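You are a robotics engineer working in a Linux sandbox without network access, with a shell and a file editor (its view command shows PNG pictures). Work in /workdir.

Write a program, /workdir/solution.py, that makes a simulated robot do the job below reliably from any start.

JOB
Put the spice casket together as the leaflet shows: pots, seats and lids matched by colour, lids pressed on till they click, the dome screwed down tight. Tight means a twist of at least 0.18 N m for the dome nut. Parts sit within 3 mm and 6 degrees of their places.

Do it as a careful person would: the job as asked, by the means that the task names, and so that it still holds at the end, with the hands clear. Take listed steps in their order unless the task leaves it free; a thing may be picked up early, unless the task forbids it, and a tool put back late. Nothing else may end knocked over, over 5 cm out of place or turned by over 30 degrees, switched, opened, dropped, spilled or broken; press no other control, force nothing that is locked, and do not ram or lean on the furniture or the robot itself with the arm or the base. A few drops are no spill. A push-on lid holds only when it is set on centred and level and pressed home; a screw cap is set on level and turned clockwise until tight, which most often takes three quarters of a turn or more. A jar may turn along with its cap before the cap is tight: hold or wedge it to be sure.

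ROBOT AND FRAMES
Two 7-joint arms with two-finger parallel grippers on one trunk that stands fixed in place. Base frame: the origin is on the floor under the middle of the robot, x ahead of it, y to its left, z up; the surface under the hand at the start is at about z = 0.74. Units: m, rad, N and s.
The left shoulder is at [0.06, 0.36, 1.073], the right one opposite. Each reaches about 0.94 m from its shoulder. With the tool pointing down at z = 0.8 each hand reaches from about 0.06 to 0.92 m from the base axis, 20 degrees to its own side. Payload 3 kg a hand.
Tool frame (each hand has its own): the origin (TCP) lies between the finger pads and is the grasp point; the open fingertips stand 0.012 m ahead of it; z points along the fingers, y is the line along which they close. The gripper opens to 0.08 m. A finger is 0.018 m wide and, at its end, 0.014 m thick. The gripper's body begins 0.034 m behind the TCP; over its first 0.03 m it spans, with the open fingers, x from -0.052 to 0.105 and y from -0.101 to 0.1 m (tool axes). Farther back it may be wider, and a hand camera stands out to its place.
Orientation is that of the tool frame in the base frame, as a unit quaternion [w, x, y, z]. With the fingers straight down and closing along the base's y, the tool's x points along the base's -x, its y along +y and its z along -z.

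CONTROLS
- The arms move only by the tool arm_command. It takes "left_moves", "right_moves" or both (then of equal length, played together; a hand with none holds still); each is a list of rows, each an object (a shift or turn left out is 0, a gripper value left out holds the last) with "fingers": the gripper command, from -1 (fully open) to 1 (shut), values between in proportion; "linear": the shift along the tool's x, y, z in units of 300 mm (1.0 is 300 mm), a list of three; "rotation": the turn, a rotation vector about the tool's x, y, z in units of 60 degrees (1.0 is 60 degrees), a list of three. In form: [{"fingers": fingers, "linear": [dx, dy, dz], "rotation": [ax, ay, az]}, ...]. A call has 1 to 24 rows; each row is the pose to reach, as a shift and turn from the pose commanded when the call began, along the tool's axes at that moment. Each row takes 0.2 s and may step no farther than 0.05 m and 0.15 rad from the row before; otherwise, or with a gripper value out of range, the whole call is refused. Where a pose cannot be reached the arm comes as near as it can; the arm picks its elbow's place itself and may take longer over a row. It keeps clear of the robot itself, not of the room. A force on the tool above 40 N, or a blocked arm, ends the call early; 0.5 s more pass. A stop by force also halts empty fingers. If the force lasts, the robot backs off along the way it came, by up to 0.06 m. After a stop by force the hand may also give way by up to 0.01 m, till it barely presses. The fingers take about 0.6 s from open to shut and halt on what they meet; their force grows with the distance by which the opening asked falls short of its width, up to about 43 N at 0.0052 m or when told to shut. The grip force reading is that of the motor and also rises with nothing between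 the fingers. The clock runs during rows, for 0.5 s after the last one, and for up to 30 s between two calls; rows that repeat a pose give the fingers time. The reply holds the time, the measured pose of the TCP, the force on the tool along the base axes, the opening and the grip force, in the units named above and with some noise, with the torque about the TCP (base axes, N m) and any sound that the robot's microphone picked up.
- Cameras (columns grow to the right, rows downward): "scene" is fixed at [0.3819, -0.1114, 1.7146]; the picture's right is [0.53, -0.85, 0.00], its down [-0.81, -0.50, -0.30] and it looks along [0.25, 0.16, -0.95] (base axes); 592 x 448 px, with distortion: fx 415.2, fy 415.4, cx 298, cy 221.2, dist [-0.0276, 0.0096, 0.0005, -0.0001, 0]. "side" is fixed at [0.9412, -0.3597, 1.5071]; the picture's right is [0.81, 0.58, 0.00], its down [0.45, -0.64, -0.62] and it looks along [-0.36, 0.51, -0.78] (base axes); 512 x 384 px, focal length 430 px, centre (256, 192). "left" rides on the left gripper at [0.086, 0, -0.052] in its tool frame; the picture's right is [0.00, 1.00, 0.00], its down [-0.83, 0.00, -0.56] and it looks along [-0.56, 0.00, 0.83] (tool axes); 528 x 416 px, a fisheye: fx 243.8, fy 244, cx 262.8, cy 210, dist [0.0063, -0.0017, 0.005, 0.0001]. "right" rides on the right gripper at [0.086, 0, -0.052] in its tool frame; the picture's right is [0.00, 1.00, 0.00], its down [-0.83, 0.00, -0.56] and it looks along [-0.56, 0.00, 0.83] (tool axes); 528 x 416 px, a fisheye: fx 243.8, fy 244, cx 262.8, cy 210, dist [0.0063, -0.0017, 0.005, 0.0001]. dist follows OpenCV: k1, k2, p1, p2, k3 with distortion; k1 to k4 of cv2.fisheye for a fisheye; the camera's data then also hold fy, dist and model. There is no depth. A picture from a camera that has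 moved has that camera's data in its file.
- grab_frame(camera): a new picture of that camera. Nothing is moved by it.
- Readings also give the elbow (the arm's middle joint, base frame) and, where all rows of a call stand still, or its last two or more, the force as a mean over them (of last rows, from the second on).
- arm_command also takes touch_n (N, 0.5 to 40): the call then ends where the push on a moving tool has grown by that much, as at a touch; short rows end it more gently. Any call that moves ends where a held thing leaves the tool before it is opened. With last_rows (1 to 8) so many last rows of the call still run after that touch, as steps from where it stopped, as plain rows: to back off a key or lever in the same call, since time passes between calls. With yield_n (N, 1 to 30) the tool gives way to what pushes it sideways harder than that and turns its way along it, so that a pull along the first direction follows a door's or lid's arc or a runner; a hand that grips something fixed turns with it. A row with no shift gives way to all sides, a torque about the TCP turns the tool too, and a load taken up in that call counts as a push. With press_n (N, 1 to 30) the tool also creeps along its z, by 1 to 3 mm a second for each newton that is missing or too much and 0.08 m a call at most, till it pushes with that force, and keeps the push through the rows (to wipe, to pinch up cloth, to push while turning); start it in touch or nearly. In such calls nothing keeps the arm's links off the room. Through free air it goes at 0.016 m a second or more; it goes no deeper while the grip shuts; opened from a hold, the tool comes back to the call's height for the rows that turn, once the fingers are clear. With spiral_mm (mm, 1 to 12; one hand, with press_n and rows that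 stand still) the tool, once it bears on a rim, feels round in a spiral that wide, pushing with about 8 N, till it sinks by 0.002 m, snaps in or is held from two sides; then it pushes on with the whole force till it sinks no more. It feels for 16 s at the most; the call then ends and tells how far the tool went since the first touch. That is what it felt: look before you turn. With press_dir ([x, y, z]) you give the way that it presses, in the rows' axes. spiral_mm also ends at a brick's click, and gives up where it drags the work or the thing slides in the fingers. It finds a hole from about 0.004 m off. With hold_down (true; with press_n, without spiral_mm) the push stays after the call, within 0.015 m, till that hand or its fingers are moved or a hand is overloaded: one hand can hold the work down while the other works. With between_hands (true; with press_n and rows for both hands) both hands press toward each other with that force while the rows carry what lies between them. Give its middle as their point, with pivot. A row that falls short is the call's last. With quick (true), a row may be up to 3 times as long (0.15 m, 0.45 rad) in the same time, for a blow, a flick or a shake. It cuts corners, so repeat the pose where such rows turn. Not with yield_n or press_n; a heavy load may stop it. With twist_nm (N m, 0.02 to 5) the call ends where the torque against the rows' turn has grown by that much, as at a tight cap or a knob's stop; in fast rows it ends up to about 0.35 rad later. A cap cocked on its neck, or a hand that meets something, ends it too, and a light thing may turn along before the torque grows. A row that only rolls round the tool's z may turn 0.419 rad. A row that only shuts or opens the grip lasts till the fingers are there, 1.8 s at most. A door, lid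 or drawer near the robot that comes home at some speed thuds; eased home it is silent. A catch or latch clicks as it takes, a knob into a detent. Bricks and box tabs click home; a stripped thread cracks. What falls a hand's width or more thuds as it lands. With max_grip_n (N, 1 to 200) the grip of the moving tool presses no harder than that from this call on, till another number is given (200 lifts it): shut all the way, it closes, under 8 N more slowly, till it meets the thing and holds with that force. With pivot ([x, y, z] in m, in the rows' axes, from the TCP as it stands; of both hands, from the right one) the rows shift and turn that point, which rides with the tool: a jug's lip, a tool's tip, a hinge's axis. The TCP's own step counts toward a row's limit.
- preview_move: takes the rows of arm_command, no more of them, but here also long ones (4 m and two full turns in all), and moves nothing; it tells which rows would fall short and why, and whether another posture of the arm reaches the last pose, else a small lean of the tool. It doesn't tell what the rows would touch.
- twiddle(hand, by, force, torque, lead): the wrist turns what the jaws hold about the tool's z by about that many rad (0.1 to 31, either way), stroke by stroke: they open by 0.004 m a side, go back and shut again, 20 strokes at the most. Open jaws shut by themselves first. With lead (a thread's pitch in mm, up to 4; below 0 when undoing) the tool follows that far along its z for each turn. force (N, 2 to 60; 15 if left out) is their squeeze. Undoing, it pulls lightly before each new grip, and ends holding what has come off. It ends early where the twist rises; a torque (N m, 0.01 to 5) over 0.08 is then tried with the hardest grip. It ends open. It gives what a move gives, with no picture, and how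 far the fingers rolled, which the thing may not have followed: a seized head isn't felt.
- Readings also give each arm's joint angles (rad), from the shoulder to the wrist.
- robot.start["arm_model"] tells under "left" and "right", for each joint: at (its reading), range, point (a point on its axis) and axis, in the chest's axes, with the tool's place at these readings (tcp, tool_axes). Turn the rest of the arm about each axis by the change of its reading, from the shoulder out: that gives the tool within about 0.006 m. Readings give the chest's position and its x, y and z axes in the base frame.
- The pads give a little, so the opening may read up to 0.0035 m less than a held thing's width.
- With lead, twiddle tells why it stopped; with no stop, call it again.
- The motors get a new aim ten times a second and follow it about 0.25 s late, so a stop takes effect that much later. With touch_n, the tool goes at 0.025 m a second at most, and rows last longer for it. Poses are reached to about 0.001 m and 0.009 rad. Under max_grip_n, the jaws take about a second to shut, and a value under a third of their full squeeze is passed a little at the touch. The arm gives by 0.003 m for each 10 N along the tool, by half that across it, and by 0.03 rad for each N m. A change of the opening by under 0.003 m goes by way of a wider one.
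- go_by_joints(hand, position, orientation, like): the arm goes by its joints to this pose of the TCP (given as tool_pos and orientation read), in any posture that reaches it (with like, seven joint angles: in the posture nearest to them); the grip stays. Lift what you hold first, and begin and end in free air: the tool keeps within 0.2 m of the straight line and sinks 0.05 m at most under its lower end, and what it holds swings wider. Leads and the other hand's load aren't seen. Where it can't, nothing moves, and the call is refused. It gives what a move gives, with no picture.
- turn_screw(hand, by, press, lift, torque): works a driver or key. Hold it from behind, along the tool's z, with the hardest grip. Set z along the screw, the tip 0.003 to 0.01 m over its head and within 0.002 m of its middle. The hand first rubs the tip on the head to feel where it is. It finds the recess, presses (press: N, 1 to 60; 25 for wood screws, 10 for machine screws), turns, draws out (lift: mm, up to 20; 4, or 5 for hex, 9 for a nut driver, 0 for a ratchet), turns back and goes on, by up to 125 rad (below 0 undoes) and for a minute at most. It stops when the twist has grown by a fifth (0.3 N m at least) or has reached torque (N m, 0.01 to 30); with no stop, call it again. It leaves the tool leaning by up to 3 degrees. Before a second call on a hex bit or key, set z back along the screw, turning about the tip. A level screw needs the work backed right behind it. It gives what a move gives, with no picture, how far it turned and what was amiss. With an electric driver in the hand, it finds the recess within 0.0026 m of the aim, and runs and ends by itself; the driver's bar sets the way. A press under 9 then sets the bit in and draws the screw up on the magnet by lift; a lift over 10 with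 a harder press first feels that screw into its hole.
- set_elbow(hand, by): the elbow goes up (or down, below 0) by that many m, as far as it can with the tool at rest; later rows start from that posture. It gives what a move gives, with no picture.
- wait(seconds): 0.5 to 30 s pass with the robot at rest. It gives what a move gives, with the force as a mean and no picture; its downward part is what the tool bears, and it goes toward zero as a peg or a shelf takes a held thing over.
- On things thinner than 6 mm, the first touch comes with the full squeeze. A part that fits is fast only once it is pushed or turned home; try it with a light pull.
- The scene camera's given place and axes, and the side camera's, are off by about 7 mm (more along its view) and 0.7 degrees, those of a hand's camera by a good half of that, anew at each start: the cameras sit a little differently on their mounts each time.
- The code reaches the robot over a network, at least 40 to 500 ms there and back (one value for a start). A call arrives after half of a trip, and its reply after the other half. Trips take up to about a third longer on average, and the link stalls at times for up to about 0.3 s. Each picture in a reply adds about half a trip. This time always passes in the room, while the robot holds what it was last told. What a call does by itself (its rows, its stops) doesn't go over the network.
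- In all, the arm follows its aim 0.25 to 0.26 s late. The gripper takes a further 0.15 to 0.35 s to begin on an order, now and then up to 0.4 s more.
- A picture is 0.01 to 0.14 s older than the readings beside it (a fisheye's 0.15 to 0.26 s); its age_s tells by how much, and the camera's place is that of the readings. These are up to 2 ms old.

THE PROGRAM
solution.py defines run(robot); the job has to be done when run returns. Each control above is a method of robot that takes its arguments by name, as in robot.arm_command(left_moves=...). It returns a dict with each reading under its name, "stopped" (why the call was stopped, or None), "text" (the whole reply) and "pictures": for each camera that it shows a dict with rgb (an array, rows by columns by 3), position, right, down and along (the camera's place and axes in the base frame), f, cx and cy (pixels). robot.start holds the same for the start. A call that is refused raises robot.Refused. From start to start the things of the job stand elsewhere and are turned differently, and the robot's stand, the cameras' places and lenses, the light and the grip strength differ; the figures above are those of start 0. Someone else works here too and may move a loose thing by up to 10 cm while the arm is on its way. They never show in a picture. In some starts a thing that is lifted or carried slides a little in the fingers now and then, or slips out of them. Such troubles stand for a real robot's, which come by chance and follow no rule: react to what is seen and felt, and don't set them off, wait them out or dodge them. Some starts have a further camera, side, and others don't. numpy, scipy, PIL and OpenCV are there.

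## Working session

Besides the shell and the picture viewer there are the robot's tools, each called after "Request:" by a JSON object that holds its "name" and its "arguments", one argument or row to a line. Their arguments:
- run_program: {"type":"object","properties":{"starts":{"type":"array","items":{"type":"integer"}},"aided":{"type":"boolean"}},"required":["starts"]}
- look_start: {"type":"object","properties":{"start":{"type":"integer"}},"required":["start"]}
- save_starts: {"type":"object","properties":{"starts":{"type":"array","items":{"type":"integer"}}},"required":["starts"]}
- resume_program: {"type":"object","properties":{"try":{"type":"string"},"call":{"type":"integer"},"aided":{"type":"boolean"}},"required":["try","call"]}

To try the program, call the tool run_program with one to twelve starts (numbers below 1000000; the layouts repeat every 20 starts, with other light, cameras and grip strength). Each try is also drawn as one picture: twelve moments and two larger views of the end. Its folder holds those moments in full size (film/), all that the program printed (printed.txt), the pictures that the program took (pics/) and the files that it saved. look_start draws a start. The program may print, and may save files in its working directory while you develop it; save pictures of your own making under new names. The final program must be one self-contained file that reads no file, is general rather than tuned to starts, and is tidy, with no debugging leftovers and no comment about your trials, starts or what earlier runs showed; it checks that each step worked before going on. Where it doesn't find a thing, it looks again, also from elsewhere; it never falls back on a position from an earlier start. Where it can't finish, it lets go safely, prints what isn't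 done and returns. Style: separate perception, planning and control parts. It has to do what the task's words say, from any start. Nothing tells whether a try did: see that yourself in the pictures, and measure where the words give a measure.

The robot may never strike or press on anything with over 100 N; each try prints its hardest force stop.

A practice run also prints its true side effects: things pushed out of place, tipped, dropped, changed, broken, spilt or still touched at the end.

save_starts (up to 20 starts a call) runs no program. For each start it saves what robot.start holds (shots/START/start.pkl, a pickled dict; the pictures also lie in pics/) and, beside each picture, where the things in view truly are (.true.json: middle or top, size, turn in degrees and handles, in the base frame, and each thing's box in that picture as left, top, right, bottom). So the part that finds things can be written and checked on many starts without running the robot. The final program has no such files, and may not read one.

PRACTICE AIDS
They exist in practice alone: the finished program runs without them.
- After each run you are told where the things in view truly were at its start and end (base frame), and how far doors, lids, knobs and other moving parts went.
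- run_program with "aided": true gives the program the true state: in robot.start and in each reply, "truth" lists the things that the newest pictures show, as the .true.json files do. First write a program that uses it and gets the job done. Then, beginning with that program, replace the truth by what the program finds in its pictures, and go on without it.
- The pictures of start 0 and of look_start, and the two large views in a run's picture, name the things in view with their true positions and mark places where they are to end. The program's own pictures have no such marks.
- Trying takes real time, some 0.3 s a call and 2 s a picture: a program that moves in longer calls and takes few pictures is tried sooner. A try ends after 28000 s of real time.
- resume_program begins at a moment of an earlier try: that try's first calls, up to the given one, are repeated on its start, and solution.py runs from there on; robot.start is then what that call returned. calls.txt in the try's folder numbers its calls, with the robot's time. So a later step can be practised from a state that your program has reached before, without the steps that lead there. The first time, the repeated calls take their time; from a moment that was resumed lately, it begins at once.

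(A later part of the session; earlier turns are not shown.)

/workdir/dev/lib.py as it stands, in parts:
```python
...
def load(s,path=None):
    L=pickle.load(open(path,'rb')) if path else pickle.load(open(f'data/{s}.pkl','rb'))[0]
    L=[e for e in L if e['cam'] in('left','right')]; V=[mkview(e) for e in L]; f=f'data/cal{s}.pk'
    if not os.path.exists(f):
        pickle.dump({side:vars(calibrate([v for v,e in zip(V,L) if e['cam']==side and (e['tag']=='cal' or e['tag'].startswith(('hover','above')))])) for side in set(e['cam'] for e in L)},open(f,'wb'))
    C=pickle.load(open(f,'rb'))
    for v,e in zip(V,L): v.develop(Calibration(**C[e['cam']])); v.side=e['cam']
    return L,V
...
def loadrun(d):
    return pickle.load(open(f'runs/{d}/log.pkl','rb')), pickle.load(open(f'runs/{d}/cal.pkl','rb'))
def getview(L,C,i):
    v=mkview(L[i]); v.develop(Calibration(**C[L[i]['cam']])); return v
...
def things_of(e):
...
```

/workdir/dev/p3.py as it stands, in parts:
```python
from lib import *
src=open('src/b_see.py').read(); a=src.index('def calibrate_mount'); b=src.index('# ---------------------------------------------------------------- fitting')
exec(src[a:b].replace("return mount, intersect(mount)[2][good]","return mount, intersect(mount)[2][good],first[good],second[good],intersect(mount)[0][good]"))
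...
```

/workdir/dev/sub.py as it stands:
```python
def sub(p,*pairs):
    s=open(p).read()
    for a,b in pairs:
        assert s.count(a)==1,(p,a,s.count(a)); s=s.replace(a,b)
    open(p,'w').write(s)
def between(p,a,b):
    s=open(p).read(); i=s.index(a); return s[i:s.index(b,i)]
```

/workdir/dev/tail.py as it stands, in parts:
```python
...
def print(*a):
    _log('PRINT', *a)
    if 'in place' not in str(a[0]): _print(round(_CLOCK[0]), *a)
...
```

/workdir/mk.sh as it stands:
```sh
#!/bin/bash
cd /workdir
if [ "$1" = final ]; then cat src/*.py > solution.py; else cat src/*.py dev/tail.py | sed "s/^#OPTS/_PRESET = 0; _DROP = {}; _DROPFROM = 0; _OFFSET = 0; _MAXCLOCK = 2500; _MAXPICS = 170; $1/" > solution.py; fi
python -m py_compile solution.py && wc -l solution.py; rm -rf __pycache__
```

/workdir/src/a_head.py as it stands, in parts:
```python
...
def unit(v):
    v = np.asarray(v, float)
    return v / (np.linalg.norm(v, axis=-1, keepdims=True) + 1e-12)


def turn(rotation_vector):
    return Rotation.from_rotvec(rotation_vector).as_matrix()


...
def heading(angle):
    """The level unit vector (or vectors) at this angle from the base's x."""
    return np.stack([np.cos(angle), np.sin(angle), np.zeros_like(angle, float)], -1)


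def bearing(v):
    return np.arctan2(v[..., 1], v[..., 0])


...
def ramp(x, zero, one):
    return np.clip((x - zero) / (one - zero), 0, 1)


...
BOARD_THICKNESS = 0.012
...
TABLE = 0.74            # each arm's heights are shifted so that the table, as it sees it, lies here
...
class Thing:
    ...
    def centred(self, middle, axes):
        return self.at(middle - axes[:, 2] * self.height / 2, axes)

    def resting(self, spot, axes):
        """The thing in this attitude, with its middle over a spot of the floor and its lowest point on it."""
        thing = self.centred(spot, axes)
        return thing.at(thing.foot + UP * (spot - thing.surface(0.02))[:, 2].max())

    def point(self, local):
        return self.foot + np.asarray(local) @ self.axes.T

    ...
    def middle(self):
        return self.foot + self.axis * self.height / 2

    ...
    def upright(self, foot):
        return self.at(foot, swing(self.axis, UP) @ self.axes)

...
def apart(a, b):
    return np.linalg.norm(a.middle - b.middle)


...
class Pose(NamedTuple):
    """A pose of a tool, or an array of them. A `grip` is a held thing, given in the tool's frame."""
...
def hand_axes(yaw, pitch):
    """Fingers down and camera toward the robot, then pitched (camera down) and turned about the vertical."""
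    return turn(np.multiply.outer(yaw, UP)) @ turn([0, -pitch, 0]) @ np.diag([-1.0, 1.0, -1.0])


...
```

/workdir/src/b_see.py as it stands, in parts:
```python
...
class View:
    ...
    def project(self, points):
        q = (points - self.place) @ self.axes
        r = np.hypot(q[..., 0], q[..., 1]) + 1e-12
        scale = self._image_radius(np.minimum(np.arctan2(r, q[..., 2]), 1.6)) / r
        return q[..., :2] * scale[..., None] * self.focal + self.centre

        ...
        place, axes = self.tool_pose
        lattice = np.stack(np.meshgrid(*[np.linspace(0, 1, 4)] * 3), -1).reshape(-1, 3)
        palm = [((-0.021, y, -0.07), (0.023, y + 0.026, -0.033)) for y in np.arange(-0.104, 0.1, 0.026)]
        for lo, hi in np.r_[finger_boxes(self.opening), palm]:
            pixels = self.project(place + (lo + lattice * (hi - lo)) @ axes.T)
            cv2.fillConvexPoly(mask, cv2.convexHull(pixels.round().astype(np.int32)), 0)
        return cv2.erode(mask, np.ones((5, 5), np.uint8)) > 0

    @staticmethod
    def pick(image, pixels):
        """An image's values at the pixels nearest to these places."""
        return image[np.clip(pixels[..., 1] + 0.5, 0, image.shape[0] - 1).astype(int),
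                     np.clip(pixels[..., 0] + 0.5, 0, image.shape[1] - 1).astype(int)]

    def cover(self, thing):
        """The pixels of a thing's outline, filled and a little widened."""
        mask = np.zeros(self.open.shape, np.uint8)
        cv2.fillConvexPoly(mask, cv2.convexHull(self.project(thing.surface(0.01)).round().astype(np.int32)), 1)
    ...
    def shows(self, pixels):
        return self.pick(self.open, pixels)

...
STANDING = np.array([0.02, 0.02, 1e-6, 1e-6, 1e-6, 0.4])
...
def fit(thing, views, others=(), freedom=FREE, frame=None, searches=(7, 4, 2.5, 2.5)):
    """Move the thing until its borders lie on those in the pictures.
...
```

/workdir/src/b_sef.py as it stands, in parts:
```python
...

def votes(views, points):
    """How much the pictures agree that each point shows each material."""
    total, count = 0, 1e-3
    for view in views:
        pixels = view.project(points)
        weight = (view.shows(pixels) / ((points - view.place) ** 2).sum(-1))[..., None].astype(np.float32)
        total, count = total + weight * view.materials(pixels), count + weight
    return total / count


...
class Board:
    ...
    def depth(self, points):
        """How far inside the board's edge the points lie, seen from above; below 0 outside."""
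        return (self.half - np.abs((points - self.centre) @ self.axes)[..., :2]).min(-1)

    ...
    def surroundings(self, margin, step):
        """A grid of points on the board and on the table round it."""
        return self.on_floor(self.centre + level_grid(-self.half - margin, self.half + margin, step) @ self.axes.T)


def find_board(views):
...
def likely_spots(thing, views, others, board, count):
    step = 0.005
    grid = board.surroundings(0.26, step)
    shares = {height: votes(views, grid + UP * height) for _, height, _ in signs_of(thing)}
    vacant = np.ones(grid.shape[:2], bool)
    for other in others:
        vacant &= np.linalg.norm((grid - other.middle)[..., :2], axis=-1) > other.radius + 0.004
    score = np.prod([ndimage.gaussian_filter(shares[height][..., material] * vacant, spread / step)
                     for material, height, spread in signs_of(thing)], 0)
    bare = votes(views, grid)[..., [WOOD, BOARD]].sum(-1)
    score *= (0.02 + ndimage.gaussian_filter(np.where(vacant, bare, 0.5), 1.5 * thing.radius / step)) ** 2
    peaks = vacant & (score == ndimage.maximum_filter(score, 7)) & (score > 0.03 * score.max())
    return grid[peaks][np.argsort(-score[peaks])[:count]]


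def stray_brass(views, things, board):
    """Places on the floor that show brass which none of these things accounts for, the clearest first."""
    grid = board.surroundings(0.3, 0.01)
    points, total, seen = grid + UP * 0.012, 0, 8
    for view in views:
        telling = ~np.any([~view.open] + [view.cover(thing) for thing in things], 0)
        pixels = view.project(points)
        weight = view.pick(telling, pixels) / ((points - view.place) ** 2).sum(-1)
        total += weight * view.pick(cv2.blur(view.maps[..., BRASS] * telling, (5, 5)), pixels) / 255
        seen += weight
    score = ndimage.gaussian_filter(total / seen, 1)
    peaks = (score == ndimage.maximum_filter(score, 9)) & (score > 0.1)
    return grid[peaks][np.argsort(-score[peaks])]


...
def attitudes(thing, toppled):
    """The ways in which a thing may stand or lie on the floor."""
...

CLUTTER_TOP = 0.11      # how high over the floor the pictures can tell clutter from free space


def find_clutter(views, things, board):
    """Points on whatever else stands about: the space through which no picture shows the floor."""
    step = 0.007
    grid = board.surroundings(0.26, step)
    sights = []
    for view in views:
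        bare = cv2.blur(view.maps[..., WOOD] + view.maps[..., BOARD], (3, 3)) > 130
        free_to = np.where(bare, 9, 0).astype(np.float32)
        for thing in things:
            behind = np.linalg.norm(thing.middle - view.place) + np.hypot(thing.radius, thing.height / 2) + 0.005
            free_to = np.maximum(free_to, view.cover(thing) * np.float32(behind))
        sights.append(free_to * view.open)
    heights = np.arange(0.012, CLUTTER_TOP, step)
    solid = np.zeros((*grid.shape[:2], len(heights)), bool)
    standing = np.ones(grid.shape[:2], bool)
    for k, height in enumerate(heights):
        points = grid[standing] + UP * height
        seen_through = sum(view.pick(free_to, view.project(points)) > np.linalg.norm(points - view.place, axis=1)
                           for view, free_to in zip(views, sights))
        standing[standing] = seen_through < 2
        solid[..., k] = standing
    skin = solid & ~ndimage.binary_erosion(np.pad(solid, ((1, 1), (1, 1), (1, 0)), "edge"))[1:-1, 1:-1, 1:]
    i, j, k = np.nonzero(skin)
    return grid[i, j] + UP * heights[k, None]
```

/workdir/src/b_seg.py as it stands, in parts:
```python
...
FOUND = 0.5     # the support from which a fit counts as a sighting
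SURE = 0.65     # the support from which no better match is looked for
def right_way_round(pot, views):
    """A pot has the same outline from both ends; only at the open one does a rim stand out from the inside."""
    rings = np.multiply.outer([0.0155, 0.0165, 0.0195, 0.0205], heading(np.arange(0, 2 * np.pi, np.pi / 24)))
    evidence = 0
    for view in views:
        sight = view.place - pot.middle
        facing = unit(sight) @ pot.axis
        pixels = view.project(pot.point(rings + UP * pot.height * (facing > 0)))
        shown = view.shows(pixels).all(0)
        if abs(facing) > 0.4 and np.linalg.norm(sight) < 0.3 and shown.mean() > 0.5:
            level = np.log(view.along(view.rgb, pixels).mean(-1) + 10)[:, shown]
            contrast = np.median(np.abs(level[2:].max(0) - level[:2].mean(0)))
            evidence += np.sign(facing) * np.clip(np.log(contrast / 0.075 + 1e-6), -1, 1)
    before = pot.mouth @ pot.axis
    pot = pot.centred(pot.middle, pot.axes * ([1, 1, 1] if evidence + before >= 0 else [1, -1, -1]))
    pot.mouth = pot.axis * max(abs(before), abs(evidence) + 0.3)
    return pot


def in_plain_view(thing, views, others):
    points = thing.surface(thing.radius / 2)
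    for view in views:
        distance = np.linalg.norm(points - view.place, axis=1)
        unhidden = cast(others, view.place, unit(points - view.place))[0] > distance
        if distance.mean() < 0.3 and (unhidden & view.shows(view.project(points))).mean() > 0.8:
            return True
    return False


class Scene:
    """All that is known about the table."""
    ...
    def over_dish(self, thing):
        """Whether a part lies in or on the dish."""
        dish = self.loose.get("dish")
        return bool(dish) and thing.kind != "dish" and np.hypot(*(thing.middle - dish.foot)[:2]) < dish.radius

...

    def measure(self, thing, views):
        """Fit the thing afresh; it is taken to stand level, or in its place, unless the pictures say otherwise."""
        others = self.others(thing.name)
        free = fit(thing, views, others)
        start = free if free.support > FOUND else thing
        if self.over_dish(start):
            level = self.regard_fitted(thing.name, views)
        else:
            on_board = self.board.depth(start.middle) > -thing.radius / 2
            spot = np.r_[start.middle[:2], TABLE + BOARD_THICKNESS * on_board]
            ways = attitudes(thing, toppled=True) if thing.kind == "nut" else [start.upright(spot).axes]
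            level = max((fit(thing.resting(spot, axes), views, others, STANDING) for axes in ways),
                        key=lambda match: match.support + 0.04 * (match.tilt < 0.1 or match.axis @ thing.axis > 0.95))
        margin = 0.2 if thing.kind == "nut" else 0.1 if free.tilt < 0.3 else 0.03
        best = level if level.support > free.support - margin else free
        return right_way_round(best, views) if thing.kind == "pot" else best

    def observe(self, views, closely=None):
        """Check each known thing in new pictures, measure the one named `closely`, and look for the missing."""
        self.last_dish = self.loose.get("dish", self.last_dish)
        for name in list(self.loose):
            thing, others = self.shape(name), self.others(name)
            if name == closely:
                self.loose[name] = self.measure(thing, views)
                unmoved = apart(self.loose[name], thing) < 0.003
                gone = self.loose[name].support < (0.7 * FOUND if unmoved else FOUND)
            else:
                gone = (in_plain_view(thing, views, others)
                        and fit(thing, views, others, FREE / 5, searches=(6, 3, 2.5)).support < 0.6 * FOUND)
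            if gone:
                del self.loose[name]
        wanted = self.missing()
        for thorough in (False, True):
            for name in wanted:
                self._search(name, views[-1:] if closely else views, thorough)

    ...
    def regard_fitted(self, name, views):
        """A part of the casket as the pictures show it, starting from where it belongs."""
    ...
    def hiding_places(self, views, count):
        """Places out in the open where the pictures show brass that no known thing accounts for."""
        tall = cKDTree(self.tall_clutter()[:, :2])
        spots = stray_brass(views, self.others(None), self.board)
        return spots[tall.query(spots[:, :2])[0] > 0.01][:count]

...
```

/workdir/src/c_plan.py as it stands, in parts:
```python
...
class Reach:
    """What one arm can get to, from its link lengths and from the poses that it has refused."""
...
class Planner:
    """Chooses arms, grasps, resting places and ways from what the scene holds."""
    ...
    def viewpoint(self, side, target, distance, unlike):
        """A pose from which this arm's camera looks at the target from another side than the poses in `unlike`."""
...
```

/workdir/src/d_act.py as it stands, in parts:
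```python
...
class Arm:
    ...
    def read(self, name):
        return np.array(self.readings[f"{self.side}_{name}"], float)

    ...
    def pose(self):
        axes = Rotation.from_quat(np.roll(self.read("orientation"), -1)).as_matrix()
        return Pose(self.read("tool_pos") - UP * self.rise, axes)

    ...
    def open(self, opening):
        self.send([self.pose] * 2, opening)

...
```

```bash
cd /workdir && cat > /tmp/e.py <<'E'
exec(open('/workdir/dev/sub.py').read())
sub('src/b_seg.py',
('''def in_plain_view(''','''def hole_evidence(nut, views):
    """The nut has much the same outline from all sides; do the pictures show its dark hole where it should be?"""
    rings = np.multiply.outer([0.001, 0.003, 0.0065, 0.008], heading(np.arange(0, 2 * np.pi, np.pi / 8)))
    evidence = 0
    for view in views:
        pixels = view.project(nut.point(rings))
        if unit(nut.foot - view.place) @ nut.axis > 0.35 and view.shows(pixels).all():
            level = view.brightness(pixels)
            evidence += 2 * ramp(np.quantile(level[2:], 0.3) - np.quantile(level[:2], 0.7), -0.1, 0.3) - 1
    return evidence


def in_plain_view('''),
("level = np.log(view.along(view.rgb, pixels).mean(-1) + 10)[:, shown]","level = view.brightness(pixels)[:, shown]"),
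(between('src/b_seg.py',"    def measure(","        margin = 0.2"),'''    def _on_floor(self, start, before, views):
        """The best fit of a thing that rests on the floor about where `start` is; `before` is its last sighting."""
        def merit(match):
            likely = match.tilt < 0.1 or match.axis @ before.axis > 0.95
            return match.support + 0.04 * likely + (0.08 * hole_evidence(match, views) if match.kind == "nut" else 0)

        on_board = self.board.depth(start.middle) > -start.radius / 2
        spot, others = np.r_[start.middle[:2], TABLE + BOARD_THICKNESS * on_board], self.others(start.name)
        ways = attitudes(start, toppled=True) if start.kind == "nut" else [start.upright(spot).axes]
        return max((fit(before.resting(spot, axes), views, others, STANDING) for axes in ways), key=merit)

    def measure(self, thing, views):
        """Fit the thing afresh; it is taken to stand level, or in its place, unless the pictures say otherwise."""
        free = fit(thing, views, self.others(thing.name))
        start = free if free.support > FOUND else thing
        level = self.regard_fitted(thing.name, views) if self.over_dish(start) else self._on_floor(start, thing, views)
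'''),
('''                self.loose[name] = self.measure(thing, views)
                unmoved = apart(self.loose[name], thing) < 0.003
                gone = self.loose[name].support < (0.7 * FOUND if unmoved else FOUND)
''','''                seen = self.measure(thing, views)
                if seen.support < SURE and len(views) > 1:      # it may have moved between the pictures
                    latest = self.measure(thing, views[-1:])
                    seen = latest if latest.support > seen.support + 0.2 else seen
                self.loose[name] = seen
                gone = seen.support < (0.7 * FOUND if apart(seen, thing) < 0.003 else FOUND)
'''))
sub('src/b_see.py',
('''    @staticmethod
    def along(''','''    def brightness(self, pixels):
        """The logarithm of the light at a two-dimensional array of places."""
        return np.log(self.along(self.rgb, pixels).mean(-1) + 10)

    @staticmethod
    def along('''))
E
python /tmp/e.py && python /tmp/u.py; awk 'length>120{print FILENAME":"FNR": "length}' src/*.py
cat > /tmp/p.py <<'E'
exec(open('/workdir/dev/lib.py').read())
import re
for s in (99,110):
    L,C=loadrun(f'024_start{s}')
    idx=[i for i,e in enumerate(L) if e['tag']=='cal']; V=[getview(L,C,i) for i in idx]; b=find_board(V)
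    T={}
    for i in idx:T.update(things_of(L[i]))
    clutter=find_clutter(V,list(T.values()),b)
    for p in ([25,26],[27,28],[30,31],[37,38],[39,40]) if s==99 else ([25,26],[92,93],[65,66]):
        T={}
        for i in range(p[0]+1):T.update(things_of(L[i]))
        sc=Scene(b); sc.clutter=clutter; sc.loose=T; n=T['nut']
        T['nut']=n.centred(n.true_mid,turn(heading(np.radians(n.true_yaw-45 if s==99 else n.true_yaw+45))*np.radians(n.true_tilt)))
        t=time.time(); sc.observe([getview(L,C,i) for i in p],closely='nut'); f=sc.loose.get('nut'); n=things_of(L[p[1]])['nut']
        print(s,p,n.true_tilt,f and f'{np.degrees(f.tilt):.0f}/{np.degrees(bearing(f.axis)):.0f} {f.support:.2f} e{np.linalg.norm((f.middle-n.true_mid)[:2])*1000:.1f}',round(time.time()-t,1))
# stray brass with clutter filter
L,C=loadrun('024_start109'); idx=[i for i,e in enumerate(L) if e['tag']=='cal']; V=[getview(L,C,i) for i in idx]; b=find_board(V); T={}
for i in idx:T.update(things_of(L[i]))
sc=Scene(b); sc.clutter=find_clutter(V,list(T.values()),b); sc.loose=T
W=[getview(L,C,i) for i in range(70,76)]
print(stray_brass(W,sc.others(None),b)[:5], sc.hiding_places(W,3))
start=pickle.load(open(glob.glob('shots/*/start.pkl')[0],'rb'))
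P=Planner(sc,{s:Reach(s,start) for s in('left','right')})
for tgt in ([0.78,0.2,0.76],[0.72,0.1,0.77],[0.62,0.2,0.79],[0.36,0.2,0.76]):
    seen=[Pose(np.array([0.6,0.2,1.0]),hand_axes(0.,0))]
    for k in range(3):
        t=time.time(); c=P.viewpoint('left',np.array(tgt),0.2,seen); print(tgt,c.pose and c.pose.place,round(c.cost,1),round(time.time()-t,2))
        if c.pose: seen.append(c.pose)
sc.clutter=np.zeros((0,3)); print(sc.hiding_places(W,3)); print(P.viewpoint('left',np.array(tgt),0.2,seen).cost)
E
OMP_NUM_THREADS=1 python /tmp/p.py
```

```text
never read: ['_', '__init__']
99 [25, 26] 138 138/-9 0.41 e7.9 2.4
99 [27, 28] 138 138/-7 0.51 e8.0 3.1
99 [30, 31] 137 138/1 0.64 e0.4 2.4
99 [37, 38] 137 138/3 0.61 e1.5 2.3
99 [39, 40] 137 138/-5 0.74 e1.2 1.4
110 [25, 26] 138 138/-38 0.43 e7.2 2.0
110 [92, 93] 138 138/-82 0.67 e1.1 2.4
110 [65, 66] 90 48/-17 0.76 e2.1 2.0
[[ 0.97  0.32  0.74]
 [ 1.05  0.37  0.74]
 [ 0.93  0.19  0.74]
 [ 0.85  0.19  0.74]
 [ 0.52 -0.27  0.74]] [[ 1.05  0.37  0.74]
 [ 0.52 -0.27  0.74]
 [ 0.47 -0.25  0.74]]
[0.78, 0.2, 0.76] [0.73 0.22 0.86] 2.0 0.18
[0.78, 0.2, 0.76] [0.72 0.18 0.86] 2.2 0.19
[0.78, 0.2, 0.76] [0.72 0.21 0.86] 2.4 0.2
[0.72, 0.1, 0.77] [0.67 0.07 0.87] 0.4 0.07
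[0.72, 0.1, 0.77] [0.69 0.1  0.88] 1.4 0.15
[0.72, 0.1, 0.77] [0.69 0.05 0.87] 1.5 0.16
[0.62, 0.2, 0.79] [0.62 0.23 0.9 ] 0.0 0.05
[0.62, 0.2, 0.79] [0.65 0.21 0.9 ] 0.0 0.05
[0.62, 0.2, 0.79] [0.62 0.17 0.9 ] 0.3 0.04
[0.36, 0.2, 0.76] [0.36 0.19 0.88] 0.4 0.06
[0.36, 0.2, 0.76] [0.4  0.25 0.86] 0.4 0.06
[0.36, 0.2, 0.76] [0.4  0.16 0.86] 0.8 0.08
[[0.97 0.32 0.74]
 [1.05 0.37 0.74]
 [0.93 0.19 0.74]]
0.05484214525072417
```

```bash
cd /workdir && cat > /tmp/e.py <<'E'
exec(open('/workdir/dev/sub.py').read())
sub('src/b_seg.py',
('''                seen = self.measure(thing, views)
                if seen.support < SURE and len(views) > 1:      # it may have moved between the pictures
                    latest = self.measure(thing, views[-1:])
                    seen = latest if latest.support > seen.support + 0.2 else seen
                self.loose[name] = seen
''','''                seen = self.loose[name] = self.measure(thing, views)
'''))
sub('src/b_sef.py',
("""    step = 0.005
    grid = board.surroundings(0.26, step)""","""    step = 0.005
    grid = board.surroundings(WORK_MARGIN, step)"""),
("board.surroundings(0.3, 0.01)","board.surroundings(WORK_MARGIN - 0.005, 0.01)"),
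("""    step = 0.007
    grid = board.surroundings(0.26, step)""","""    step = 0.007
    grid = board.surroundings(WORK_MARGIN, step)"""),
("CLUTTER_TOP = 0.11      # how high over the floor the pictures can tell clutter from free space\n\n\n",""),
("def votes(views","""WORK_MARGIN = 0.26      # how far round the board things are looked for
CLUTTER_TOP = 0.11      # how high over the floor the pictures can tell clutter from free space


def votes(views"""))
sub('src/b_seg.py',("tall.query(spots[:, :2])[0] > 0.01]","tall.query(spots[:, :2])[0] > 0.015]"))
E
python /tmp/e.py; OMP_NUM_THREADS=1 python /tmp/p.py | head -n 16
```

```text
99 [25, 26] 138 138/-9 0.41 e7.9 1.1
99 [27, 28] 138 138/-7 0.51 e8.0 1.4
99 [30, 31] 137 138/-8 0.38 e8.9 1.2
99 [37, 38] 137 138/3 0.61 e1.5 2.0
99 [39, 40] 137 138/-5 0.74 e1.2 1.4
110 [25, 26] 138 138/-38 0.43 e7.2 1.3
110 [92, 93] 138 138/-84 0.42 e8.6 1.4
110 [65, 66] 90 48/-17 0.76 e2.1 1.3
[[ 0.97  0.33  0.74]
 [ 0.93  0.19  0.74]
 [ 0.84  0.19  0.74]
 [ 0.53 -0.27  0.74]
 [ 0.64 -0.36  0.74]] [[ 0.53 -0.27  0.74]
 [ 0.63 -0.26  0.74]
 [ 0.54 -0.36  0.74]]
[0.78, 0.2, 0.76] [0.73 0.22 0.86] 2.0 0.1
```

```bash
cd /workdir && ./mk.sh ""
```

```text
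2189 solution.py
```

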